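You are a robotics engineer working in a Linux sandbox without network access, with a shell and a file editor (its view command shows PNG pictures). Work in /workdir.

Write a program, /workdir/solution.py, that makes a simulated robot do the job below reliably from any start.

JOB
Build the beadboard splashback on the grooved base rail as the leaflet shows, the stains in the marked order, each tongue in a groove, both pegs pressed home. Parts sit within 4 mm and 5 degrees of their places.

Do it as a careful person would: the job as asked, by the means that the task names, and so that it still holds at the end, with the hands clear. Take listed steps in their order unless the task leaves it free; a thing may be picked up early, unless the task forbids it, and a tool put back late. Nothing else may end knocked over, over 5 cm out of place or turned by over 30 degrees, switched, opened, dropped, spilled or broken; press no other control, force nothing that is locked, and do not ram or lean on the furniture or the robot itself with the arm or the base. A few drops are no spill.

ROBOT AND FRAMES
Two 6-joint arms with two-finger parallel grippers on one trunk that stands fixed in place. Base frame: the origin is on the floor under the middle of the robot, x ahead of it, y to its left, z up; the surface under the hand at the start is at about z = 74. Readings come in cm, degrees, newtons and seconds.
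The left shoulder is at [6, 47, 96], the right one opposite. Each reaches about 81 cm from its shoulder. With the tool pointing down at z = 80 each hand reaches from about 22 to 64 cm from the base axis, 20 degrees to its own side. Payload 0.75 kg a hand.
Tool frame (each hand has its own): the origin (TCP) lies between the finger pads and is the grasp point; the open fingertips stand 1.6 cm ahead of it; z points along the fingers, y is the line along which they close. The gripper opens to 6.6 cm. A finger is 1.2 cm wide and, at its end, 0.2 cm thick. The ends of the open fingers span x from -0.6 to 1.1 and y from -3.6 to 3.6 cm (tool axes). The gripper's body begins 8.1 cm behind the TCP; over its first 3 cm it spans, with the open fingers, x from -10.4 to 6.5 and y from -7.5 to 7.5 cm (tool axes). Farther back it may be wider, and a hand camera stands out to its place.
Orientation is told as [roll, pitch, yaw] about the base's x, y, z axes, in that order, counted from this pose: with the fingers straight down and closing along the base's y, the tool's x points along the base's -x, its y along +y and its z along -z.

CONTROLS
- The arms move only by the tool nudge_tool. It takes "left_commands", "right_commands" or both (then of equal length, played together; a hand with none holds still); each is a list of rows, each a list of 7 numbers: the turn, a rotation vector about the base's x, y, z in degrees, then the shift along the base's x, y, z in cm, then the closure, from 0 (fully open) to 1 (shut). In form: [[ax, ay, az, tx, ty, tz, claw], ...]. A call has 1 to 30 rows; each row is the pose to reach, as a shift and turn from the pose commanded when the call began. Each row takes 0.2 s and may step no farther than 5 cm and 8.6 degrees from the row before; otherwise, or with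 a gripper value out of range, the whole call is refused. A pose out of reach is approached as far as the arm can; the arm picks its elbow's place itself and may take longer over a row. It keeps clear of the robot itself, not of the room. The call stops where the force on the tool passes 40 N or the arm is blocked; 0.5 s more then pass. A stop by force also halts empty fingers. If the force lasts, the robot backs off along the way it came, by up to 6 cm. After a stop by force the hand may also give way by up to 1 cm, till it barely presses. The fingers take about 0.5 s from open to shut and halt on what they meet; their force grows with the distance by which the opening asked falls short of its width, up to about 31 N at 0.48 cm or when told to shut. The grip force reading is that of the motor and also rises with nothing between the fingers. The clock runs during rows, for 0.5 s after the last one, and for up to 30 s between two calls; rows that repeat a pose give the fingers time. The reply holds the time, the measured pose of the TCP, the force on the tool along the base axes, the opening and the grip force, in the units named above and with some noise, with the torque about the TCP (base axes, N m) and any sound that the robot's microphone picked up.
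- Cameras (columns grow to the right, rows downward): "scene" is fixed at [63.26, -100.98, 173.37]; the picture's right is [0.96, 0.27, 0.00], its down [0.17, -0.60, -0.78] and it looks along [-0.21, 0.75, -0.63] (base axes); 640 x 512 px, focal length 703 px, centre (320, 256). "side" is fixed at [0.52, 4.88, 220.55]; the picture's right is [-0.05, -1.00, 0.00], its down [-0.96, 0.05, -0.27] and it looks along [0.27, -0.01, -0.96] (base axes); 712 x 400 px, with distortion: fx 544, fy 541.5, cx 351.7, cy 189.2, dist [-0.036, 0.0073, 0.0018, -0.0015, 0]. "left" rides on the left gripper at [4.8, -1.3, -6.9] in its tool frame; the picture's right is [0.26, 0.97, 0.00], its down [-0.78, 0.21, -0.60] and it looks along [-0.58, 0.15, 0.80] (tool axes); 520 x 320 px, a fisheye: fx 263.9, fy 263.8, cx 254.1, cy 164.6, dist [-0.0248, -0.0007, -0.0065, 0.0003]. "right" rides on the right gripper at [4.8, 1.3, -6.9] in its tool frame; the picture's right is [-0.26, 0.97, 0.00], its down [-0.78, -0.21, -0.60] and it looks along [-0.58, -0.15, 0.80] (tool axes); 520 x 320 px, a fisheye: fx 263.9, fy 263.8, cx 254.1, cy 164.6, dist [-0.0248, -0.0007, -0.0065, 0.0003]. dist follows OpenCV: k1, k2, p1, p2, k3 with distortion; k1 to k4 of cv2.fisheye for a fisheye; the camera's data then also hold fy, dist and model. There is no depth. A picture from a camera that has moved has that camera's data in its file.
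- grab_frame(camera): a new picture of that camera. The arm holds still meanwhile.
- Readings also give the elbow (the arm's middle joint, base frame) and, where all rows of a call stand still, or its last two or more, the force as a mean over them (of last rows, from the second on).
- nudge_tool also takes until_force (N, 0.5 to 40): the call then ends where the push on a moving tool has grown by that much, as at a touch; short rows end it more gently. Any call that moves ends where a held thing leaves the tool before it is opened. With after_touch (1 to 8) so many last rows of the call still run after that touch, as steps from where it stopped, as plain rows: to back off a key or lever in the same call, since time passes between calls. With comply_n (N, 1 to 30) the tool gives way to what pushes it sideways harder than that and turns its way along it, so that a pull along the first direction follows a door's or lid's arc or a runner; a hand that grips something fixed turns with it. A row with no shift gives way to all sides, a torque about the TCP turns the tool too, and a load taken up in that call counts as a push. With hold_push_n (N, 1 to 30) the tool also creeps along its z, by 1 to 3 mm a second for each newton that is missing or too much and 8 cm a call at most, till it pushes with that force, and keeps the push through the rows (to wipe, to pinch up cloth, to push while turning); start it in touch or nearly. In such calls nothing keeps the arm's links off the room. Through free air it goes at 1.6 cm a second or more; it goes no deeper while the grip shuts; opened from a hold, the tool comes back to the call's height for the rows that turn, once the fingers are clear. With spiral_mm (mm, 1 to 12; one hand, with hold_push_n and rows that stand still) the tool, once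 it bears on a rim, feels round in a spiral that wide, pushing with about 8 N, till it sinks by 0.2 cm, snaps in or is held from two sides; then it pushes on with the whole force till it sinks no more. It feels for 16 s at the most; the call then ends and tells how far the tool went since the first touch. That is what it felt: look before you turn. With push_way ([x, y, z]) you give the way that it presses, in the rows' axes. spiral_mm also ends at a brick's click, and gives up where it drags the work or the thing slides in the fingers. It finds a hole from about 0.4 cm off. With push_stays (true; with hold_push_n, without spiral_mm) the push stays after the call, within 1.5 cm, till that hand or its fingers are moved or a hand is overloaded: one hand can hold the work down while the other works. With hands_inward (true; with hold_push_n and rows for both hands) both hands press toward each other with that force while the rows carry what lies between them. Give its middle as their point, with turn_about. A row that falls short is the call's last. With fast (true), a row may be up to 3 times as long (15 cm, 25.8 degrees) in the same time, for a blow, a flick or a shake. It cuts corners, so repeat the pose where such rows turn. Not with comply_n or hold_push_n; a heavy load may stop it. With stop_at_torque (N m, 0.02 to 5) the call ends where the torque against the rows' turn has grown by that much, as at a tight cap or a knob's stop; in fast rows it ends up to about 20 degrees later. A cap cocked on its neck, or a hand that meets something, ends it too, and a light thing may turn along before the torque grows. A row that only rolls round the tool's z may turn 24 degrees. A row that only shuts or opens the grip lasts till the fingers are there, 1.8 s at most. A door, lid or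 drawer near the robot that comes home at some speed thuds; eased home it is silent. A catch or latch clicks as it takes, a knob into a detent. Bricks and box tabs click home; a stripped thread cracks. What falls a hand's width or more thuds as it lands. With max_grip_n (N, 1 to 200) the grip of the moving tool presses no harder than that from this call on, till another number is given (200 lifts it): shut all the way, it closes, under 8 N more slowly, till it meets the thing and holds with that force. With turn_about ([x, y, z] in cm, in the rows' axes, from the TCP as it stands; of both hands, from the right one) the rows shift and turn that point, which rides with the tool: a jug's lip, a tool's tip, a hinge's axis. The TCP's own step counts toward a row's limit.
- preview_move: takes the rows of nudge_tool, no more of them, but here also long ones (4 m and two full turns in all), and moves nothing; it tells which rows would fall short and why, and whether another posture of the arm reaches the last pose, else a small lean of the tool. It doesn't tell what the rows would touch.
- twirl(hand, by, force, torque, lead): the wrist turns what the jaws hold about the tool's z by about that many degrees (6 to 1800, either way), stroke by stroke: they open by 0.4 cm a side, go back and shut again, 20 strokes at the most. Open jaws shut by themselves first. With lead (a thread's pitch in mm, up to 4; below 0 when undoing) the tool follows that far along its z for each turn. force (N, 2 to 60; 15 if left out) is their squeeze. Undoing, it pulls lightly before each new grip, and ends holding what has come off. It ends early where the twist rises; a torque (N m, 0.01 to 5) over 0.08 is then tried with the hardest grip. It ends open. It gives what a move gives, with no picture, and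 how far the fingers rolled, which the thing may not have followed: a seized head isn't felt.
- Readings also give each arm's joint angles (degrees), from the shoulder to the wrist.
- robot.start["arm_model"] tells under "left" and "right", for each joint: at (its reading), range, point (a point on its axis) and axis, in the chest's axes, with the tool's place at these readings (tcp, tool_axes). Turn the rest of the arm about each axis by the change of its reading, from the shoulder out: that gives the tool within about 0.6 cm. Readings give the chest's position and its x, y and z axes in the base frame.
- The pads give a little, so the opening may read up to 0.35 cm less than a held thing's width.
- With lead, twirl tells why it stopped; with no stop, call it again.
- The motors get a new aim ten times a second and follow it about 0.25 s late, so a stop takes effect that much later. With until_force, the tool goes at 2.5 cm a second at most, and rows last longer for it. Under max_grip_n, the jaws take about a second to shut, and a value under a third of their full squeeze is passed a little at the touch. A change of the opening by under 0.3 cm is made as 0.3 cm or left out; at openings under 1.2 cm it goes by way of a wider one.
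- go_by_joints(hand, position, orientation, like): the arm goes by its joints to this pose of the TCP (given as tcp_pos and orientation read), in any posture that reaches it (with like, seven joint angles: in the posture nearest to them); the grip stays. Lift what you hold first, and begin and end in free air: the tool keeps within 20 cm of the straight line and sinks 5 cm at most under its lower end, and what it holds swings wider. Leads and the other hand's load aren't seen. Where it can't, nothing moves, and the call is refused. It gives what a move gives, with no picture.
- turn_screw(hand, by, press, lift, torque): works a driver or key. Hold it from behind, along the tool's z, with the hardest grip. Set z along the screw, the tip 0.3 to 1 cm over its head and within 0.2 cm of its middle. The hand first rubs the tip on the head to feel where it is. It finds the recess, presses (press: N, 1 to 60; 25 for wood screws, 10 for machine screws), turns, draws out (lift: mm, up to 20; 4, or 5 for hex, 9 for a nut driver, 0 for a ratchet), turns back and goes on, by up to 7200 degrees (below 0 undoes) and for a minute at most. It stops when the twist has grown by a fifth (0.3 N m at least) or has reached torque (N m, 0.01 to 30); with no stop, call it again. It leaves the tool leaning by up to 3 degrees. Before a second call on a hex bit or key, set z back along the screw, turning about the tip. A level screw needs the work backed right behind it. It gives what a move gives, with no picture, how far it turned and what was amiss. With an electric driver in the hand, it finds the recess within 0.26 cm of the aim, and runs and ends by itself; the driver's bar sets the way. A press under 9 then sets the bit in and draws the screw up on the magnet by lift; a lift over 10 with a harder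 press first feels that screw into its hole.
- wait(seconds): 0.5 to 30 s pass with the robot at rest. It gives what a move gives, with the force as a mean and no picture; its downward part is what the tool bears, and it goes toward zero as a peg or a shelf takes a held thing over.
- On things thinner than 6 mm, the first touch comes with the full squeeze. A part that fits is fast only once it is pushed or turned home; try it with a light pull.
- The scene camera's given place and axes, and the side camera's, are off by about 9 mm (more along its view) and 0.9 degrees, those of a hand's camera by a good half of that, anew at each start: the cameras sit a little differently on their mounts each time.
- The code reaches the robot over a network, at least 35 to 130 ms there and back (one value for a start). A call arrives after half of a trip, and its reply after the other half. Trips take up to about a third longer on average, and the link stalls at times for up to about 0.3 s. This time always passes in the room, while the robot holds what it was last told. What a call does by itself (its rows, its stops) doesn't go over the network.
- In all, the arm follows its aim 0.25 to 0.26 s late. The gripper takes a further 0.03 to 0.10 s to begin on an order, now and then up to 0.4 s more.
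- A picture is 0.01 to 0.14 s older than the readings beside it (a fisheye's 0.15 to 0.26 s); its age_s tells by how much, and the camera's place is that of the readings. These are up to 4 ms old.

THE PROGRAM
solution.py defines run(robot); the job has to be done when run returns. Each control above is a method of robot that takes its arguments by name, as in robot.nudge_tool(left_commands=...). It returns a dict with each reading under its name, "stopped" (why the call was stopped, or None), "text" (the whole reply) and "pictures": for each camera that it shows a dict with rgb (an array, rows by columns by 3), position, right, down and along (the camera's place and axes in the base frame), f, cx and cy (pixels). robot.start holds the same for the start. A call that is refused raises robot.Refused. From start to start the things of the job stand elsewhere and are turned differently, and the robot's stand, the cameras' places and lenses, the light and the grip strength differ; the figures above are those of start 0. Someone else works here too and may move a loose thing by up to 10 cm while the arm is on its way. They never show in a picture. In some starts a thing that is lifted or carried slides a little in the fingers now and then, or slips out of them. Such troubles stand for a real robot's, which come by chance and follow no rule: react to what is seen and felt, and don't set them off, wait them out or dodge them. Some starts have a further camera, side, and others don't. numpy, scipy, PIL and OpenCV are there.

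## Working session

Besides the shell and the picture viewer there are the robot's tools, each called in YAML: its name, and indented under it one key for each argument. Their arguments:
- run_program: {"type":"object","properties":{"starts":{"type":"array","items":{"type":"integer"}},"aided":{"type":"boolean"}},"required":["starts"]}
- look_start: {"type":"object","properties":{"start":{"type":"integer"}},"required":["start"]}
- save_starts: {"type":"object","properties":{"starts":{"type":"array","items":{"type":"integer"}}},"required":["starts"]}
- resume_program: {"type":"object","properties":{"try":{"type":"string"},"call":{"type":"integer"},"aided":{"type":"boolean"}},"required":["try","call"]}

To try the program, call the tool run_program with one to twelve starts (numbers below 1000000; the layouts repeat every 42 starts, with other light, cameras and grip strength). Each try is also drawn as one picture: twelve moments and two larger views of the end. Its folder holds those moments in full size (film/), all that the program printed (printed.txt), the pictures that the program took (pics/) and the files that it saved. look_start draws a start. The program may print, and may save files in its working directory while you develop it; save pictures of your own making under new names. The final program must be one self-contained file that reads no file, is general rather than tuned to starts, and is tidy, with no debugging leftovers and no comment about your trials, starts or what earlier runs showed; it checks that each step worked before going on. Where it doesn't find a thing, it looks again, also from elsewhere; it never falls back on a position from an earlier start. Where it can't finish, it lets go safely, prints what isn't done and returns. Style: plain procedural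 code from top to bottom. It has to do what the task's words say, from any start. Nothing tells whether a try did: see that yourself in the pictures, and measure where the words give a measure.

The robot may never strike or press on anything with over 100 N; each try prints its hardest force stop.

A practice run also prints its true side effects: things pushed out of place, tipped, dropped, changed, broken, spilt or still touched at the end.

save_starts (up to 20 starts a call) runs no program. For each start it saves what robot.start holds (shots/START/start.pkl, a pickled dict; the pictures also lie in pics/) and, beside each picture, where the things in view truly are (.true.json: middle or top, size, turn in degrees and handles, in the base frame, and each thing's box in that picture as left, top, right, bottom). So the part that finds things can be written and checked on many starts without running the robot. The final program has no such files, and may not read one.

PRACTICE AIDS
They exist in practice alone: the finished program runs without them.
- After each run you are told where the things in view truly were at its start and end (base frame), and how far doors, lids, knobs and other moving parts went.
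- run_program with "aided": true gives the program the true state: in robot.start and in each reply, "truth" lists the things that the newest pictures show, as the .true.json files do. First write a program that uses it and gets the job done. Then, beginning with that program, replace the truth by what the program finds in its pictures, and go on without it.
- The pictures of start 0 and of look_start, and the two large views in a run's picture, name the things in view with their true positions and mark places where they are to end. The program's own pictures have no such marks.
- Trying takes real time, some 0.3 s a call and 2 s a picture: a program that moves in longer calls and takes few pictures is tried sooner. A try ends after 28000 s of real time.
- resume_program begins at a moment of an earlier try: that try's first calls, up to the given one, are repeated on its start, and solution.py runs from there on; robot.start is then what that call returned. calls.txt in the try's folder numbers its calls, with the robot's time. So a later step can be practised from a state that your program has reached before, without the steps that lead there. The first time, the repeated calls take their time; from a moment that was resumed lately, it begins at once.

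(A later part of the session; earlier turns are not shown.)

```bash
cd /workdir; cat src/p8_find.py src/p9_plan.py
```

```text
# ---------------------------------------------------------------- finding things

def place_fixture(T):
    """Enters the rail and the racks, with a board in each slot of the racks, at T."""
    state.things = []
    state.fixture = add_thing("fixture", T, "fixed")
    for x, y in RACK_SLOTS:
        add_thing("board", in_panel(x, y, 8.5), "rack")


def find_fixture(shots):
    """Finds the rail and the racks in the pictures of the fixed cameras."""
    middle = shift(52, 0, TABLE) @ spin(2, -np.pi / 2)
    place_fixture(middle)
    tops = np.concatenate([grid(np.arange(a[0] + 1, b[0], 1.7), np.arange(a[1] + 0.8, b[1], 1.4), [b[2]])
                           for a, b in SHAPES["fixture"].boxes])
    around = grid(np.arange(-46, 46.1, 1.7), np.arange(-25, 9.1, 1.7), [0])
    apart = np.min([np.maximum(a - around, around - b)[:, :2].max(1) for a, b in SHAPES["fixture"].boxes], 0)
    around = around[(apart > 0.8) & (apart < 5)]
    probes = []
    for shot in shots:
        eye = shot.T[:3, 3]
        bare = around[np.isinf(first_hit(eye, apply(middle, around) - eye, state.things))]
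        probes.append((shot, cv2.GaussianBlur(shot.wood, (0, 0), 1.5), np.r_[tops, bare],
                       np.r_[np.full(len(tops), 1 / len(tops)), np.full(len(bare), -1 / len(bare))]))
    best = np.zeros(3)
    for steps in ((np.arange(-20, 21, 2), np.arange(-24, 25, 2), np.arange(-15, 16, 5)),
                  (np.arange(-2, 2.1, 0.5), np.arange(-2, 2.1, 0.5), np.arange(-4, 4.1, 1))):
        guesses = best + grid(*steps)
        poses = middle @ spin(2, guesses[:, 2] * DEG)
        poses[:, :2, 3] += guesses[:, :2]
        scores = np.concatenate([sum(sample(wood, pixels(shot, apply(part, points))) @ signs
                                     for shot, wood, points, signs in probes)
                                 for part in np.array_split(poses, 16)])
        best = guesses[scores.argmax()]
    place_fixture(poses[scores.argmax()])
    fit = fit_outline(shots[:1], state.fixture, state.fixture, spread_of(middle, (0.7, 0.7, 0.001), (0.001, 0.001, 1.5)))
    place_fixture(state.fixture.T)
    return scores.max() / len(shots), fit.share


CELL = 0.2
MAP_X, MAP_Y = np.arange(-54, 54, CELL), np.arange(-28, 42, CELL)
POST_PRINT = [(-1.9, 1.9, -7.85, 5.35), (-1.2, 1.2, -8.85, 8.85)]
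FOOTPRINTS = {"leaflet": [(-21, 21, 0, 12)], "cap": [(-26.5, 26.5, -1.8, 1.8)], "tongued post": POST_PRINT,
              "grooved post": POST_PRINT, "board": [(-2.3, 2.3, -8, 8)],
              "peg": [(-0.8, 0.8, -1.9, -0.7), (-0.35, 0.35, -0.7, 1.8)]}
LYING = spin(0, np.pi / 2)
ON_FACE = [shift(z=1.3) @ LYING @ spin(2, a) for a in (0, np.pi)]
ON_EDGE = [shift(z=1.8) @ LYING @ spin(2, a) for a in (np.pi / 2, -np.pi / 2)]
RESTING = {"cap": [shift(z=1.1)], "peg": [shift(z=0.8) @ LYING],
           "grooved post": [ON_FACE[0], ON_EDGE[0]], "tongued post": [T @ shift(-0.1) for T in ON_FACE] + ON_EDGE[:1],
           "board": [shift(z=-0.7) @ T for T in ON_FACE]}


def table_map(shots):
    """The table from above, just over its top: 1 where all pictures show some unknown thing, 0 where it is bare."""
    points = apply(state.fixture.T, grid(MAP_X, MAP_Y, [0.85]))
    filled, views = np.ones(len(points), np.float32), np.zeros(len(points))
    for shot in shots:
        uv = pixels(shot, points)
        seen = sample(shot.usable * ~cover(shot, obstacles(), 0.15), uv) > 0
        seen &= (points - shot.T[:3, 3]) @ shot.T[:3, 2] > 1
        filled[seen] = np.minimum(filled, sample(shot.solid, uv))[seen]
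        views += seen
    return np.minimum(filled, 0.3 + 0.35 * views).astype(np.float32).reshape(len(MAP_X), len(MAP_Y))


def likely_places(filled, kind, count):
    """The places and turns (with scores) at which the kind's footprint matches the map best."""
    prints = np.array(FOOTPRINTS[kind], float)
    half = int(np.hypot(abs(prints[:, :2]).max(), abs(prints[:, 2:]).max()) / CELL) + 7
    cells = grid(*2 * [np.arange(-half, half + 1) * CELL], [0])
    best, turns = np.full(filled.shape, -1.0), np.zeros(filled.shape)
    for turn in {"leaflet": np.arange(-45, 46, 3), "cap": np.arange(-90, 90, 2)}.get(kind, np.arange(0, 360, 5)) * DEG:
        x, y, _ = apply(spin(2, -turn), cells).T
        apart = np.min([np.maximum.reduce([x0 - x, x - x1, y0 - y, y - y1]) for x0, x1, y0, y1 in prints], 0)
        inside, ring = apart < -0.05, (apart > 0.15) & (apart < 0.9) & ((y < 8) | (kind != "leaflet"))
        kernel = (inside / inside.sum() - ring / ring.sum()).reshape(2 * half + 1, -1).astype(np.float32)
        scores = cv2.filter2D(filled, -1, kernel, borderType=cv2.BORDER_CONSTANT)
        turns[scores > best], best = turn, np.maximum(best, scores)
    best[:, MAP_Y > (40 if kind == "leaflet" else 22)] = -1
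    places = []
    for _ in range(count):
        i, j = np.unravel_index(best.argmax(), best.shape)
        places.append((in_panel(MAP_X[i], MAP_Y[j]) @ spin(2, turns[i, j]), best[i, j]))
        best[max(0, i - 12):i + 13, max(0, j - 12):j + 13] = -1
    return [(T, score) for T, score in places if score > 0.35]


def nearest_shots(shots, thing, count=6):
    """The closest pictures that show most of the thing."""
    points = apply(thing.T, thing.shape.skin)
    return sorted(shots, key=lambda s: norm(s.T[:3, 3] - thing.T[:3, 3]) / (in_view(s, points).mean() ** 2 + 0.01))[:count]


def find_on_table(shots, thing):
    """Looks in the pictures for a lost thing that lies on the table; tells whether it was found."""
    found = []
    for place, score in likely_places(table_map(shots), thing.kind, 3):
        for resting in RESTING[thing.kind]:
            thing.T = place @ resting
            doubt = spread_of(place, (0.25, 0.25, 0.03), (0.2, 0.2, 4 if thing.kind == "peg" else 1.2))
            fit = fit_outline(nearest_shots(shots, thing), thing, thing, doubt)
            found.append((fit.share + 0.3 * score, fit.share, thing.T))
    _, share, T = max(found, key=lambda entry: entry[0], default=(0, 0, thing.T))
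    if share > 0.45:
        thing.T, thing.where = T, "table"
    return share > 0.45


def best_view(shots, faces, subject):
    """The picture that shows one of the faces (points and normal) largest: pixels a square cm, picture, points seen."""
    views = []
    for shot in shots:
        eye = shot.T[:3, 3]
        for points, normal in faces:
            seen = in_view(shot, points) & (first_hit(eye, points - eye, obstacles(subject)) > 0.995)
            sizes = shot.lens["f"] ** 2 * ((eye - points) @ normal) / norm(eye - points, axis=1) ** 3
            views.append((sizes.mean() * seen.mean() ** 3, shot, points[seen]))
    return max(views, key=lambda view: view[0])


def clear_view(shots, faces, subject, toward):
    """A picture that shows one of the faces well, and the points seen; takes further pictures where there is none."""
    target = faces[0][0].mean(0)
    for aside in (0, -0.6, 0.6, None):
        size, shot, points = best_view(shots, faces, subject)
        if size > 12:
            return shot, points
        if aside is not None:
            shots.append(look_at(nearer_arm(target), target, np.add(toward, (aside, 0, 0)), 24, subject))
    raise GiveUp("a stain cannot be seen")


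def colour_at(shot, points):
    """Brightness, red to green and green to blue, as logarithms."""
    red, green, blue = np.log(np.median(sample(shot.rgb, pixels(shot, points)), 0) / shot.level + 0.02)
    return np.array([green, red - green, green - blue])


STAINS = {"bare": (0.65, 0.09, 0.18), "honey": (0.27, 0.35, 0.59), "walnut": (-0.4, 0.33, 0.25)}


def mark_colour(shots, index):
    """The colour of a mark on the rail's front, in the light in which the rail's own wood looks bare."""
    patch = apply(in_panel(board_x(index)), grid((-2.3, -0.6, -0.1, 0.4, 2.1), [-2.25], (2.2, 2.5, 2.8)))
    shot, points = clear_view(shots, [(patch, -state.fixture.T[:3, 1])], None, (0, -1, 0.9))
    on_mark = norm(points - patch.mean(0), axis=1) < 1
    return colour_at(shot, points[on_mark]) - colour_at(shot, points[~on_mark]) + STAINS["bare"]


def board_colour(shots, board):
    faces = [(apply(board.T, grid((-1.5, -0.2, 1), [0.6 * side], np.linspace(3.5, 7, 5))), side * board.T[:3, 1]) for side in (-1, 1)]
    return colour_at(*clear_view(shots, faces, board, (0, -0.6, 1)))


def match_stains(shots):
    """Gives each board the stain that it has, and returns the stains that the marks ask for, from left to right."""
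    boards, stains = things_of("board"), np.array(list(STAINS.values()))
    wanted, offered = (norm((np.array(colours)[:, None] - stains) * (weight, 1.5, 1.2), axis=2) ** 2 for colours, weight in (
        ([mark_colour(shots, index) for index in range(BOARD_COUNT)], 0.5), ([board_colour(shots, b) for b in boards], 0.25)))
    unlike = wanted[:, None] + offered[None]
    marks = []
    for mark, board in zip(*linear_sum_assignment(unlike.min(2))):
        boards[board].stain = list(STAINS)[unlike[mark, board].argmin()]
        marks.append(boards[board].stain)
    return marks


def groove_shade(shot, thing, side):
    """How much darker the middle of one narrow side (side is -1 or 1 along the thing's x) is than its lips."""
    edge, lip = -side * thing.shape.boxes[0, 0, 0], 0.7 * thing.shape.boxes[0, 1, 1]
    lines = np.array([apply(thing.T, grid([edge], [y], np.arange(-5, 7, 0.5))) for y in (-lip, lip, -0.1, 0, 0.1)])
    eye = shot.T[:3, 3]
    seen = in_view(shot, lines).all(0) & (first_hit(eye, lines[3] - eye, obstacles(thing)) > 1)
    light = np.log(sample(shot.features[..., 0], pixels(shot, lines)) + 10)
    return np.median((light[:2].min(0) - light[2:].min(0))[seen]) if seen.sum() > 5 else 0.0


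def find_hole(shots, near):
    """The frame near, moved to the middle of the dark hole in the cap's top; None if the pictures show none."""
    steps = np.arange(-1.5, 1.51, 0.05)
    points = apply(near, grid(steps, steps, [0]))
    light = np.zeros(len(points))
    for shot in shots:
        grey, seen = sample(shot.features[..., 0], pixels(shot, points)), in_view(shot, points, for_edges=True)
        if seen.mean() > 0.5:
            light = np.maximum(light, seen * np.minimum(grey / np.percentile(grey[seen], 70), 1))
    dark = cv2.GaussianBlur(np.where(light > 0, 1 - light, 0).reshape(len(steps), -1), (0, 0), 4)[12:-12, 12:-12]
    i, j = np.unravel_index(dark.argmax(), dark.shape)
    return near @ shift(steps[12 + i], steps[12 + j]) if dark.max() > 0.25 else None


# ---------------------------------------------------------------- choosing grasps

def grasps_at(centre, closing, thickness, tilts, bite, cost=0.0, turn=np.eye(4), spare=2.2):
    """Grasps that close along the x (0) or y (1) of the thing, turned by turn; at tilt 0 the fingers point down that z.

    The fingertips go bite cm past centre, and open by spare cm more than the thickness.
    """
    square = shift(*centre) @ turn @ spin(2, (1 - closing) * np.pi / 2) @ spin(1, np.pi)
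    return [Record(G=square @ spin(1, tilt * DEG) @ spin(2, flip) @ shift(-0.3, 0, bite - 1.6), thickness=thickness,
                   opening=min(thickness + spare, OPENING), cost=cost + 0.1 * abs(np.sin(tilt * DEG)))
            for tilt in tilts for flip in (0, np.pi)]


ROLLS = spin(2, np.arange(24) * 15 * DEG)
CAP_END_GRASPS = [grasp for x in (9, 13, 17, 19.5, 21, 24.5)
                  for grasp in grasps_at((x, 0, 0), 1, 3.6, np.r_[-50, -45, -40:41:10, 45, 50], 0.5, 0.03 * abs(x - 18), spare=1.8)]


def down_to_table(grasp, up, depth):
    """The grasp, moved along its fingers till the lower fingertip is just over a table that lies depth under the thing."""
    tips = apply(grasp.G, grid([-0.25, 0.9], np.array([-1, 1]) * (grasp.opening / 2 + 0.25), [1.6]))
    grasp.G = grasp.G @ shift(z=((tips @ up).min() + depth - 0.03) / -(grasp.G[:3, 2] @ up))
    return grasp


def make_grasps():
    fan, sides = np.arange(-90, 91, 15), np.r_[-135:-44:15, 45:136:15]
    grasps = {"board": grasps_at((-0.2, 0, 6.6), 1, 1.2, fan, 1.4) + grasps_at((-0.2, 0, -6.6), 1, 1.2, fan + 180, 1.4, 0.3)
              + grasps_at((0, 0, 6.9), 0, 4.8, np.arange(-60, 61, 15), 1.1, 1.0, spare=1.2), "cap": [], "peg": []}
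    for z in (-3, 1.5):
        grasps["board"] += grasps_at((-0.2, 0, z), 1, 1.2, sides, 1.2, 0.3) + grasps_at((0, 0, z), 0, 4.8, sides, 0.1, 1.0, spare=1.2)
    for kind, tongue in (("tongued post", 0.4), ("grooved post", 0.0)):
        grasps[kind] = grasps_at((0, 0, 6.6), 1, 2.6, fan, 1.2) + grasps_at((tongue / 2, 0, 6.6), 0, 3.6 + tongue, fan, 1.0, 0.4)
        for z in (-3.5, 0, 3):
            grasps[kind] += (grasps_at((0, 0, z), 1, 2.6, sides, 1.1, 0.1)
                             + grasps_at((tongue / 2, 0, z), 0, 3.6 + tongue, sides, 0.8, 0.3, spare=1.8))
        for z in (-1.5, 1.5):
            grasps[kind] += grasps_at((tongue / 2, 0, z), 0, 3.6 + tongue, sides[abs(abs(sides) - 90) < 40], -0.1, 2.0, spare=0.9)
    for x, roll in grid((-4, -2, 0, 2, 4), (-16, -8, 0, 8, 16)):
        grasps["cap"] += [down_to_table(grasp, UP, 0.9) for grasp in grasps_at(
            (x, 0, 0), 1, 3.6, np.arange(-40, 41, 10), 0.5, 0.08 * x * x + 0.07 * abs(roll), spin(0, roll * DEG), 1.6)]
    for askew, roll in grid((-30, -15, 0, 15, 30), (-20, -10, 0, 10, 20)):
        turn, cost = inv(LYING) @ spin(2, askew * DEG), 0.04 * abs(askew) + 0.04 * abs(roll)
        found = grasps_at((0, 0, 1.3), 0, 1.7, np.arange(-40, 41, 10), 0.5, cost, turn @ spin(1, roll * DEG), 1.0 + abs(askew) / 50)
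        if askew == 0 and abs(roll) < 15:
            found += grasps_at((0, 0, 0), 1, 3.8, np.arange(-40, 41, 10), 0.5, cost + 0.8, turn @ spin(0, roll * DEG), 1.0)
        grasps["peg"] += [down_to_table(grasp, (0, 1, 0), 0.8) for grasp in found]
    return grasps


GRASPS = make_grasps()
HEAD_GRASPS = [down_to_table(grasp, (0, 1, 0), 0.8) for roll in (-12, 0, 12) for grasp in grasps_at(
    (0, 0, 1.3), 0, 1.6, np.arange(-65, 66, 10), 0.5, 0.04 * abs(roll), inv(LYING) @ spin(1, roll * DEG), 1.1) if grasp.G[2, 2] < 0]
BACK_OFF = np.array([shift(z=-d) for d in (0, 1, 2.5, 4, 6)])
MEETINGS = np.array([pose(turn, at) for turn in Rotation.random(400, random_state=0).as_matrix()
                     for at in ((40, -7, 110), (40, 7, 110), (46, 0, 110))])


def stroke_costs(arm, tools, openings, things):
    """For rows of tool poses (ways by poses): how strained and cramped each way is; infinite if it cannot be gone."""
    u = solve(arm, tools)
    costs = np.where((abs(np.diff(u, axis=1)) < 50 * DEG).all((1, 2)), strain(u).max(1), np.inf)
    costs[tools[:, 0, 2, 3] - 9 * tools[:, 0, 2, 2] < TABLE + 2] = np.inf
    for opening in np.unique(openings):
        good = np.nonzero(np.isfinite(costs) & (np.array(openings) == opening))[0]
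        if len(good):
            least = clearance(arm, u[good].reshape(-1, 6), opening, things).reshape(len(good), -1).min(1)
            costs[good] += np.where(least > 0.15, 2 * np.maximum(0, 1 - least) ** 2, np.inf)
    return costs


def handling_costs(arm, thing, grasps, way, things=None):
    """What it takes, with each grasp, to close on or let go of the thing at way[0] and to move it along the way."""
    things = obstacles(thing) if things is None else things
    G = np.array([g.G for g in grasps])
    stand_in = Record(T=way[0], shape=thing.shape)
    costs = stroke_costs(arm, (way[0] @ G)[:, None] @ BACK_OFF, [g.opening for g in grasps], things + [stand_in])
    good = np.nonzero(np.isfinite(costs))[0]
    if len(good):
        costs[good] = np.maximum(costs[good], stroke_costs(arm, way[None] @ G[good, None],
                                                           [grasps[k].thickness for k in good], things))
    return costs + [g.cost for g in grasps]


def reach_costs(arm, grasps, poses):
    """How well the arm reaches each grasp (rows) with the thing at each of the poses (columns)."""
    return np.array([strain(joints_for(arm, tools)) + 0.4 * (1 + tools[:, 2, 2]) ** 2 for tools in (poses @ g.G for g in grasps)])


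def sharing_costs(giver, grasp, taker, grasps, margin):
    """How close the giver's hand, holding with grasp, comes to the taker's with each of its grasps."""
    balls = hand_balls(taker, 5.5)
    hands = np.array([g.G for g in grasps])[:, None] @ BACK_OFF[::4]
    givers = [Record(T=grasp.G @ back, shape=hand_shape(giver, grasp.opening)) for back in BACK_OFF[::4]]
    least = room(apply(hands, balls[:, :3]).reshape(len(grasps), -1, 3), np.tile(balls[:, 3], 2), givers)
    return np.where(least > margin, 2 + 0.5 * (AMPLE - least) + 6 * np.maximum(0, 1 - least), np.inf) + [g.cost for g in grasps]


def handover_costs(giver, grasp, reach, plan, level, margin=1.0):
    """Costs (the taker's grasps by meeting places) of going on after a handover from this grasp."""
    taker = other(giver)
    onward = plan.onward[level][taker.name]
    good = np.nonzero(np.isfinite(onward))[0]
    costs = np.full((len(onward), len(MEETINGS)), np.inf)
    if len(good) and np.isfinite(reach).any():
        sharing = sharing_costs(giver, grasp, taker, [plan.grasps[k] for k in good], margin)
        costs[good] = (onward[good] + sharing)[:, None] + plan.reach[taker.name][good] + reach
    return costs


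def way_costs(arm, thing, grasps, plan):
    return np.array([handling_costs(arm, thing, grasps, way) + extra for way, extra in zip(plan.ways, plan.extras)])


def make_plan(thing, ways, extras, grasps=None):
    """What it takes, for each arm and grasp, to bring the thing in by the best of several ways.

    A way is a row of the thing's poses from its end back; extras are the ways' own costs. Entry n of onward
    holds the costs with up to n handovers; with a list of grasps given, there are none.
    """
    plan = Record(grasps=grasps or GRASPS[thing.kind], ways=ways, extras=extras, reach={}, levels=1 if grasps else 3)
    plan.onward = [{arm.name: way_costs(arm, thing, plan.grasps, plan).min(0) for arm in state.arms}]
    return plan


def allow_handovers(plan, count):
    """Extends the plan to so many handovers."""
    plan.reach = plan.reach or {arm.name: reach_costs(arm, plan.grasps, MEETINGS) for arm in state.arms}
    while len(plan.onward) <= count:
        level = len(plan.onward) - 1
        plan.onward.append({arm.name: np.minimum(plan.onward[level][arm.name], [
            handover_costs(arm, g, reach, plan, level).min() for g, reach in zip(plan.grasps, plan.reach[arm.name])])
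            for arm in state.arms})


def raised(T, heights=(0, 2, 4.5)):
    return np.array([shift(z=height) @ T for height in heights])


def choose_pick(thing, plan):
    """The arm and the grasp with which to pick the thing up."""
    picks = {arm.name: handling_costs(arm, thing, plan.grasps, raised(thing.T)) for arm in state.arms}
    for level in range(plan.levels):
        if level:
            allow_handovers(plan, level)
        totals = np.array([picks[arm.name] + plan.onward[level][arm.name] for arm in state.arms])
        if totals.min() < (np.inf if level == plan.levels - 1 else 4.5 + 4 * level):
            k, g = np.unravel_index(totals.argmin(), totals.shape)
            return state.arms[k], plan.grasps[g]
    raise Setback(f"no grasp brings the {thing.kind} to its place")


def choose_poke(face, half, past, leans, stroke, things):
    """An arm, a pose in which its shut fingertips touch a face that is to be pushed along its z, and the cost.

    The face has the half sizes half; the tips reach past cm beyond its middle and start stroke cm before it.
    """
    tips = np.concatenate([grid(np.linspace(low, high, 4), np.linspace(-thick, thick, 5), [z]) for z in np.arange(-1.5, 1.7, 0.1)
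                           for low, high, thick in [(0.36 * z - 0.68, 1.05 - 0.25 * z, 0.93 - 0.43 * z)]])
    angles = grid(np.arange(0, 360, 15), leans, np.arange(0, 360, 30)) * DEG
    tools = spin(2, angles[:, 0]) @ spin(1, angles[:, 1]) @ spin(2, angles[:, 2]) @ shift(-0.25, 0, past - 1.6)
    points = apply(tools, tips)
    tools[:, 2, 3] -= np.where((abs(points[..., :2]) < half).all(2), points[..., 2], -9).max(1)
    strokes = np.stack([face @ shift(z=-back) @ tools for back in (stroke, stroke / 2, 0, -0.5)], 1)
    costs = np.array([stroke_costs(arm, strokes, np.zeros(len(tools)), things) + 0.6 * angles[:, 1] ** 2
                      + np.minimum(strain(solve(arm, face @ shift(z=2.5) @ tools)), 3) for arm in state.arms])
    k, best = np.unravel_index(costs.argmin(), costs.shape)
    return state.arms[k], strokes[best, 2], costs.min()
```

```bash
cd /workdir; cat src/pa_handle.py src/pc_main.py
```

```text
# ---------------------------------------------------------------- picking up and handing over

def refit(shots, thing, doubts, enough=0.6):
    """Fits the thing to the pictures, with ever wider doubts about its pose, and tells how well the best one fits."""
    before, best = thing.T, (0.3, thing.T)
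    for doubt in doubts:
        thing.T = before
        share = fit_outline(shots, thing, thing, doubt).share
        if share > best[0] + 0.05:
            best = (share, thing.T)
        if share > enough:
            break
    thing.T = best[1]
    return best[0] if best[1] is not before else 0.0


def turn_to_fit(shots, post, doubt):
    """Fits the tongued post with its tongue on either side, keeps the better, and tells whether that is the other side."""
    fits = []
    for T in (post.T, post.T @ shift(0.2) @ spin(2, np.pi)):
        post.T = T
        fits.append((fit_outline(shots, post, post, doubt).share, post.T))
    turned = fits[1][0] > fits[0][0]
    post.T = fits[int(turned)][1]
    return turned


def confirm(shots, thing, doubts):
    """Fits the thing to the pictures once more; it is a setback if it, or anything else, has left its place on the table."""
    if thing.where != "lost" and not refit(shots, thing, doubts) and thing.where == "table" and not thing.stayed:
        thing.where = "lost"
    if lost_things() and thing.where != "hand":
        raise Setback(f"the {lost_things()[0].kind} is no longer where it was")


def seat_in_fingers(arm, thing, grasp):
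    """Notes that the arm holds the thing, squared up and centred by the pads."""
    now = inv(tool_pose(arm)) @ thing.T
    now = twist(np.r_[0, 0, 0, np.cross(now[:3, :3] @ grasp.G[:3, 1], [0, 1, 0])]) @ now
    now[1, 3] = inv(grasp.G)[1, 3]
    arm.held, arm.grip, arm.grasp, thing.where = thing, now, grasp, "hand"
    thing.T = tool_pose(arm) @ arm.grip


def holders():
    return [arm for arm in state.arms if arm.held]


def holding(arm):
    """The grasp with which the arm truly holds its thing."""
    return Record(**{**vars(arm.grasp), "G": inv(arm.grip)})


def close_on(arms, thing, grasps, doubts):
    """Comes up to the thing, looks at it once more, and grips it."""
    for arm, grasp in zip(arms, grasps):
        set_fingers([arm], min(arm.opening, grasp.opening))
        travel(arm, solve(arm, thing.T @ grasp.G @ BACK_OFF[-1]))
        set_fingers([arm], grasp.opening)
    confirm([take_shot(arm) for arm in arms], thing, doubts)
    straight(arms, [thing.T @ grasp.G @ BACK_OFF[-2] for grasp in grasps], 1.5)
    straight(arms, [shift(z=-0.1 * (thing.kind == "peg")) @ thing.T @ grasp.G for grasp in grasps], 0.7)
    set_fingers(arms, 0)
    if any(not -0.5 < arm.width - grasp.thickness < 0.3 for arm, grasp in zip(arms, grasps)):
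        back_off(arms, grasps[0].opening)
        raise Setback(f"the fingers missed the {thing.kind}")
    seen = thing.T
    for arm, grasp in zip(arms, grasps):
        thing.T = seen
        seat_in_fingers(arm, thing, grasp)


def back_off(arms, opening):
    """Opens the fingers and draws them back."""
    for arm in arms:
        arm.held = None
    set_fingers(arms, opening)
    straight(arms, [aimed_pose(arm) @ BACK_OFF[-1] for arm in arms], 1.5)


def let_go(arms, where):
    arms[0].held.where = where
    back_off(arms, arms[0].grasp.opening)


def lying_doubts(thing):
    """How a thing may lie on the table otherwise than thought: a little, or having been shifted."""
    turns = (3, 3, 10) if thing.kind == "peg" else (0.1, 0.1, 3)
    return [spread_of(np.eye(4), (size, size, 0.02), np.multiply(turns, (1, 1, size + 0.3))) for size in (0.3, 1.0)]


def pick_up(arms, thing, grasps):
    standing = [spread_of(np.eye(4), (0.2, 0.2, 0.02), (0.7, 0.7, 1))]
    close_on(arms, thing, grasps, lying_doubts(thing) if thing.where == "table" else standing)
    straight(arms, [shift(z=4.5) @ aimed_pose(arm) for arm in arms], 1.2)


def grip_doubts(arm):
    """How the thing may sit otherwise than thought: a little, or having slid."""
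    sizes = ((0.15, 5), (0.3, 16)) if arm.held.kind == "peg" else ((0.25, 2), (0.6, 6), (1.2, 14))
    return [spread_about(tool_pose(arm) @ shift(z=1), (slide, 0.05, slide), (0.5, turn, 1), arm.held) for slide, turn in sizes]


def measure_grip(arms, shots):
    """Finds from pictures how the thing sits in the fingers, and tells whether they showed it."""
    thing = arms[0].held
    share = refit(shots, thing, grip_doubts(arms[0]))
    for arm in arms:
        arm.grip = inv(tool_pose(arm)) @ thing.T
    return share > 0


def choose_meeting(giver, plan, level, to_beat):
    """The taker's grasp and the giver's joint readings for a handover, with at most level more to follow; or None."""
    thing, taker, held = giver.held, other(giver), holding(giver)
    allow_handovers(plan, level)
    costs = handover_costs(giver, held, reach_costs(giver, [held], MEETINGS)[0], plan, level, 0.2)
    costs[costs >= to_beat] = np.inf
    costs += 0.05 * np.argsort(np.argsort(costs, 1), 1)
    for best in np.argsort(costs, axis=None)[:min(600, np.isfinite(costs).sum())]:
        g, m = np.unravel_index(best, costs.shape)
        grasp, meeting = plan.grasps[g], MEETINGS[m]
        giving, taking = solve(giver, meeting @ held.G @ BACK_OFF), solve(taker, meeting @ grasp.G @ BACK_OFF)
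        if not np.isfinite(strain(np.r_[giving, taking])).all():
            continue
        posed = Record(**{**vars(giver), "joints": giving[0]})
        if (free_way(giver, giving[:1]).min() > 2 and clearance(giver, giving, OPENING, obstacles(thing)).min() > 2
                and clearance(taker, taking, grasp.opening, obstacles(thing) + body_of(posed)).min() > 0.3):
            return grasp, giving[0]
    return None


def hand_over(giver, grasp, joints):
    """Holds the thing out at these joint readings, and has the other hand take it with this grasp."""
    travel(giver, joints)
    measure_grip([giver], [take_shot(giver)])
    close_on([other(giver)], giver.held, [grasp], grip_doubts(giver))
    back_off([giver], giver.grasp.opening)
    rest(giver)


def fetch(thing, plan):
    """Gets the thing into a hand that can bring it in; returns that arm and the best way in for it."""
    if thing.where != "hand":
        make_room(thing)
        arm, grasp = choose_pick(thing, plan)
        rest(other(arm))
        pick_up([arm], thing, [grasp])
    for left in range(plan.levels)[::-1]:
        arm = holders()[0]
        costs = way_costs(arm, thing, [holding(arm)], plan)
        meeting = choose_meeting(arm, plan, left - 1, costs.min() - 1) if left and costs.min() > 5 else None
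        if meeting is None:
            break
        hand_over(arm, *meeting)
    if np.isinf(costs.min()):
        raise Setback(f"the {thing.kind} cannot be brought in as it is held")
    return arm, plan.ways[costs.argmin()]


def carry_to(arm, T):
    travel(arm, solve(arm, T @ inv(arm.grip)))


def move_thing(arms, T, pace=1.0, touching=False):
    return straight(arms, [T @ inv(arm.grip) for arm in arms], pace, touching)


# ---------------------------------------------------------------- the job

TRIES = 10


def look_closely(thing, toward):
    """A close picture of a lying thing from the side that toward (in the base's axes) points to."""
    shot = look_at(nearer_arm(thing.T[:3, 3]), thing.T[:3, 3], state.fixture.T[:3, :3].T @ toward, 18, thing)
    confirm([shot], thing, lying_doubts(thing))
    return shot


def settle_groove(thing):
    """Looks for the groove in the narrow sides of a lying post or board, turns its pose to suit, and tells if it saw one."""
    front = -np.sign(thing.T[:3, 0] @ (1, 0, -2))
    for side in (front, -front):
        seen = groove_shade(look_closely(thing, side * thing.T[:3, 0] + 1.1 * UP), thing, side) > 0.15
        if seen:
            break
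    thing.T = thing.T @ spin(2, np.pi * (side > 0))
    return seen


def settle_tongue(post):
    """Turns the pose of the lying tongued post so that the tongue is on the side where pictures from above show it."""
    along = post.T[:3, 2]
    turn_to_fit([look_closely(post, UP + slant * along) for slant in (-0.5, 0.1)], post, lying_doubts(post)[0])


def seats_under(thing):
    """The places in the racks and the panel, close to where the thing was last, in which it may have come to stand."""
    x = (inv(state.fixture.T) @ thing.T)[0, 3]
    turned = spin(2, np.pi * (thing.T[:3, 0] @ state.fixture.T[:3, 0] < 0))
    seat = {"board": in_panel(x, 0, SLOT_FLOOR + 8), "cap": in_panel(0, 0, CAP_TOP - 1.1),
            "peg": in_panel(np.sign(x) * POST_X, 0, CAP_TOP)}.get(thing.kind, in_panel(np.sign(x) * POST_X, 0, POST_Z))
    seats = [(seat, "panel")] + [(slot, "rack") for slot in free_slots() if thing.kind == "board"]
    return [(T @ turned, where) for T, where in seats if norm((T - thing.T)[:2, 3]) < 3 and thing.T[2, 2] > 0.9]


def search(thing):
    """Finds a lost thing: standing or lying around where it was last seen, else anywhere on the table."""
    last = thing.T[:3, 3] * (1, 1, 0) + TABLE * UP
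    arm = nearer_arm(last)
    for thing.T, thing.where in seats_under(thing):
        distance = 14 if thing.kind == "peg" else 22
        shots = [look_at(arm, thing.T[:3, 3], (aside, -1, 0.7), distance, thing) for aside in (-0.4, 0.4)]
        if refit(shots, thing, standing_doubts(thing, thing.T)) > 0.55:
            return
        thing.where = "lost"
    rest(other(arm))
    shots = [look_at(arm, last, toward, 30) for toward in ((-0.6, -0.3, 1), (0.6, -0.3, 1), (0, 0.3, 1))]
    if not find_on_table(shots, thing) and not find_on_table(shots + look_over_table(), thing):
        raise Setback(f"the {thing.kind} is nowhere to be seen")
    thing.stayed = norm(thing.T[:2, 3] - last[:2]) < 0.5
    if thing.kind in ("grooved post", "board"):
        settle_groove(thing)
    if thing.kind == "tongued post":
        settle_tongue(thing)


def release_slipped():
    """Where a grip has given way: counts its thing as lost, and takes the opened hands up and away from it."""
    arms = holders()
    if any(abs(arm.width - arm.grasp.thickness + 0.1) > 0.5 for arm in arms):
        arms[0].held.where = "lost"
        for arm in arms:
            arm.held = None
        set_fingers(arms, arms[0].grasp.opening)
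        straight(arms, [shift(z=3) @ aimed_pose(arm) @ BACK_OFF[2] for arm in arms], touching=True)


def recover(afresh):
    """After a setback: finds what is lost, and takes the free hands aside; if afresh, a held thing is put down first."""
    release_slipped()
    for lost in lost_things():
        search(lost)
    if afresh and len(holders()) == 1:
        set_aside(holders()[0].held)
    for arm in state.arms:
        if not arm.held:
            rest(arm)


def attempt(action, thing, *details):
    """Does one step of the job with a thing, beginning it anew after a setback."""
    for tried in range(TRIES):
        try:
            if tried or lost_things():
                recover(afresh=tried % 3 == 2)
            return action(thing, *details)
        except (Setback, state.robot.Refused) as setback:
            reason = str(setback)
            if thing.where == "table":
                thing.where = "lost"
    raise GiveUp(reason)


def take_stock():
    """Finds everything on the table, and returns the stains that the rail's marks ask for."""
    pictures = state.robot.start["pictures"]
    find_fixture([make_shot(pictures[name], grey_gains(pictures[name]["rgb"])) for name in ("scene", "side") if name in pictures])
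    shots = survey()
    for place, score in likely_places(table_map(shots), "leaflet", 1):
        add_thing("leaflet", place @ spin(0, -30 * DEG), "fixed")
    for kind in ("cap", "grooved post", "grooved post", "peg", "peg"):
        find_on_table(shots, add_thing(kind, in_panel(0, -12), "lost"))
    marks = match_stains(shots)
    posts = sorted(things_of("grooved post"), key=lambda post: post.T[1, 3])
    tongued = next((mate for post, mate in zip(posts, posts[::-1]) if attempt(settle_groove, post)), None)
    if tongued is None:
        raise GiveUp("neither post shows a groove")
    tongued.kind, tongued.shape = "tongued post", SHAPES["tongued post"]
    attempt(settle_tongue, tongued)
    return marks


def next_board(stain, index):
    """The board of this stain that is handiest for this place: from the rack on its side, from the front."""
    boards = [board for board in things_of("board") if board.where == "rack" and board.stain == stain]
    if not boards:
        raise GiveUp(f"there is no {stain} board left")
    return min(boards, key=lambda board: abs(board.T[1, 3] - in_panel(board_x(index))[1, 3]) + board.T[0, 3])


def ready_cap(cap):
    if cap_grasps(cap, cap_way(cap.T), once_built(cap))[1] > 8:
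        park_cap(cap)


def ready_peg(peg):
    """Brings the peg to the front of the rail, if the standing panel would keep the hands from it."""
    if pick_costs(peg, once_built(peg)).min() < 1.5 and (inv(state.fixture.T) @ peg.T)[1, 3] < 0:
        return
    if pick_costs(peg, obstacles(peg)).min() >= 4:
        board = min((each for each in things_of("board") if each.where == "rack"),
                    key=lambda each: abs(each.T[1, 3] - 3 * peg.T[1, 3]) + 2 * each.T[0, 3])
        attempt(sweep_peg, board, peg)
        if board.where != "rack":
            attempt(rack_again, board)
    park_peg(peg)


def build(open_steps):
    """Builds the splashback in the leaflet's order, striking each step off the list once it is checked."""
    marks = take_stock()
    cap = things_of("cap")[0]
    state.things.sort(key=lambda thing: -thing.T[1, 3])
    attempt(ready_cap, cap)
    for peg in things_of("peg"):
        attempt(ready_peg, peg)
    attempt(stand_post, things_of("tongued post")[0], -1)
    open_steps.pop(0)
    for index, stain in enumerate(marks):
        attempt(set_board, next_board(stain, index), index)
        open_steps.pop(0)
    attempt(stand_post, things_of("grooved post")[0], 1)
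    open_steps.pop(0)
    attempt(put_cap, cap)
    open_steps.pop(0)
    for peg in things_of("peg"):
        attempt(set_peg, peg)
        open_steps.pop(0)


def clear_hands():
    """Puts down whatever is still held, as gently as it can be done, and takes the arms up and aside."""
    steps = [release_slipped, lambda: len(holders()) == 1 and set_aside(holders()[0].held),
             lambda: holders() and put_down(holders()), lambda: set_fingers(state.arms, OPENING),
             *(lambda arm=arm: rest(arm) for arm in state.arms)]
    for step in steps:
        try:
            step()
        except (GiveUp, Setback, state.robot.Refused) as reason:
            print(f"While clearing the hands: {reason}.")


def run(robot):
    state.robot = robot
    state.arms = [make_arm(robot.start, name) for name in ("left", "right")]
    for arm in state.arms:
        begin_calibration(arm, robot.start["pictures"][arm.name])
    open_steps = ["left post", *(f"board {n + 1}" for n in range(BOARD_COUNT)), "right post", "cap", "left peg", "right peg"]
    try:
        build(open_steps)
        print("The splashback is built.")
    except (GiveUp, Setback, robot.Refused) as reason:
        print(f"Not done: {', '.join(open_steps)} ({reason}).")
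    clear_hands()
```

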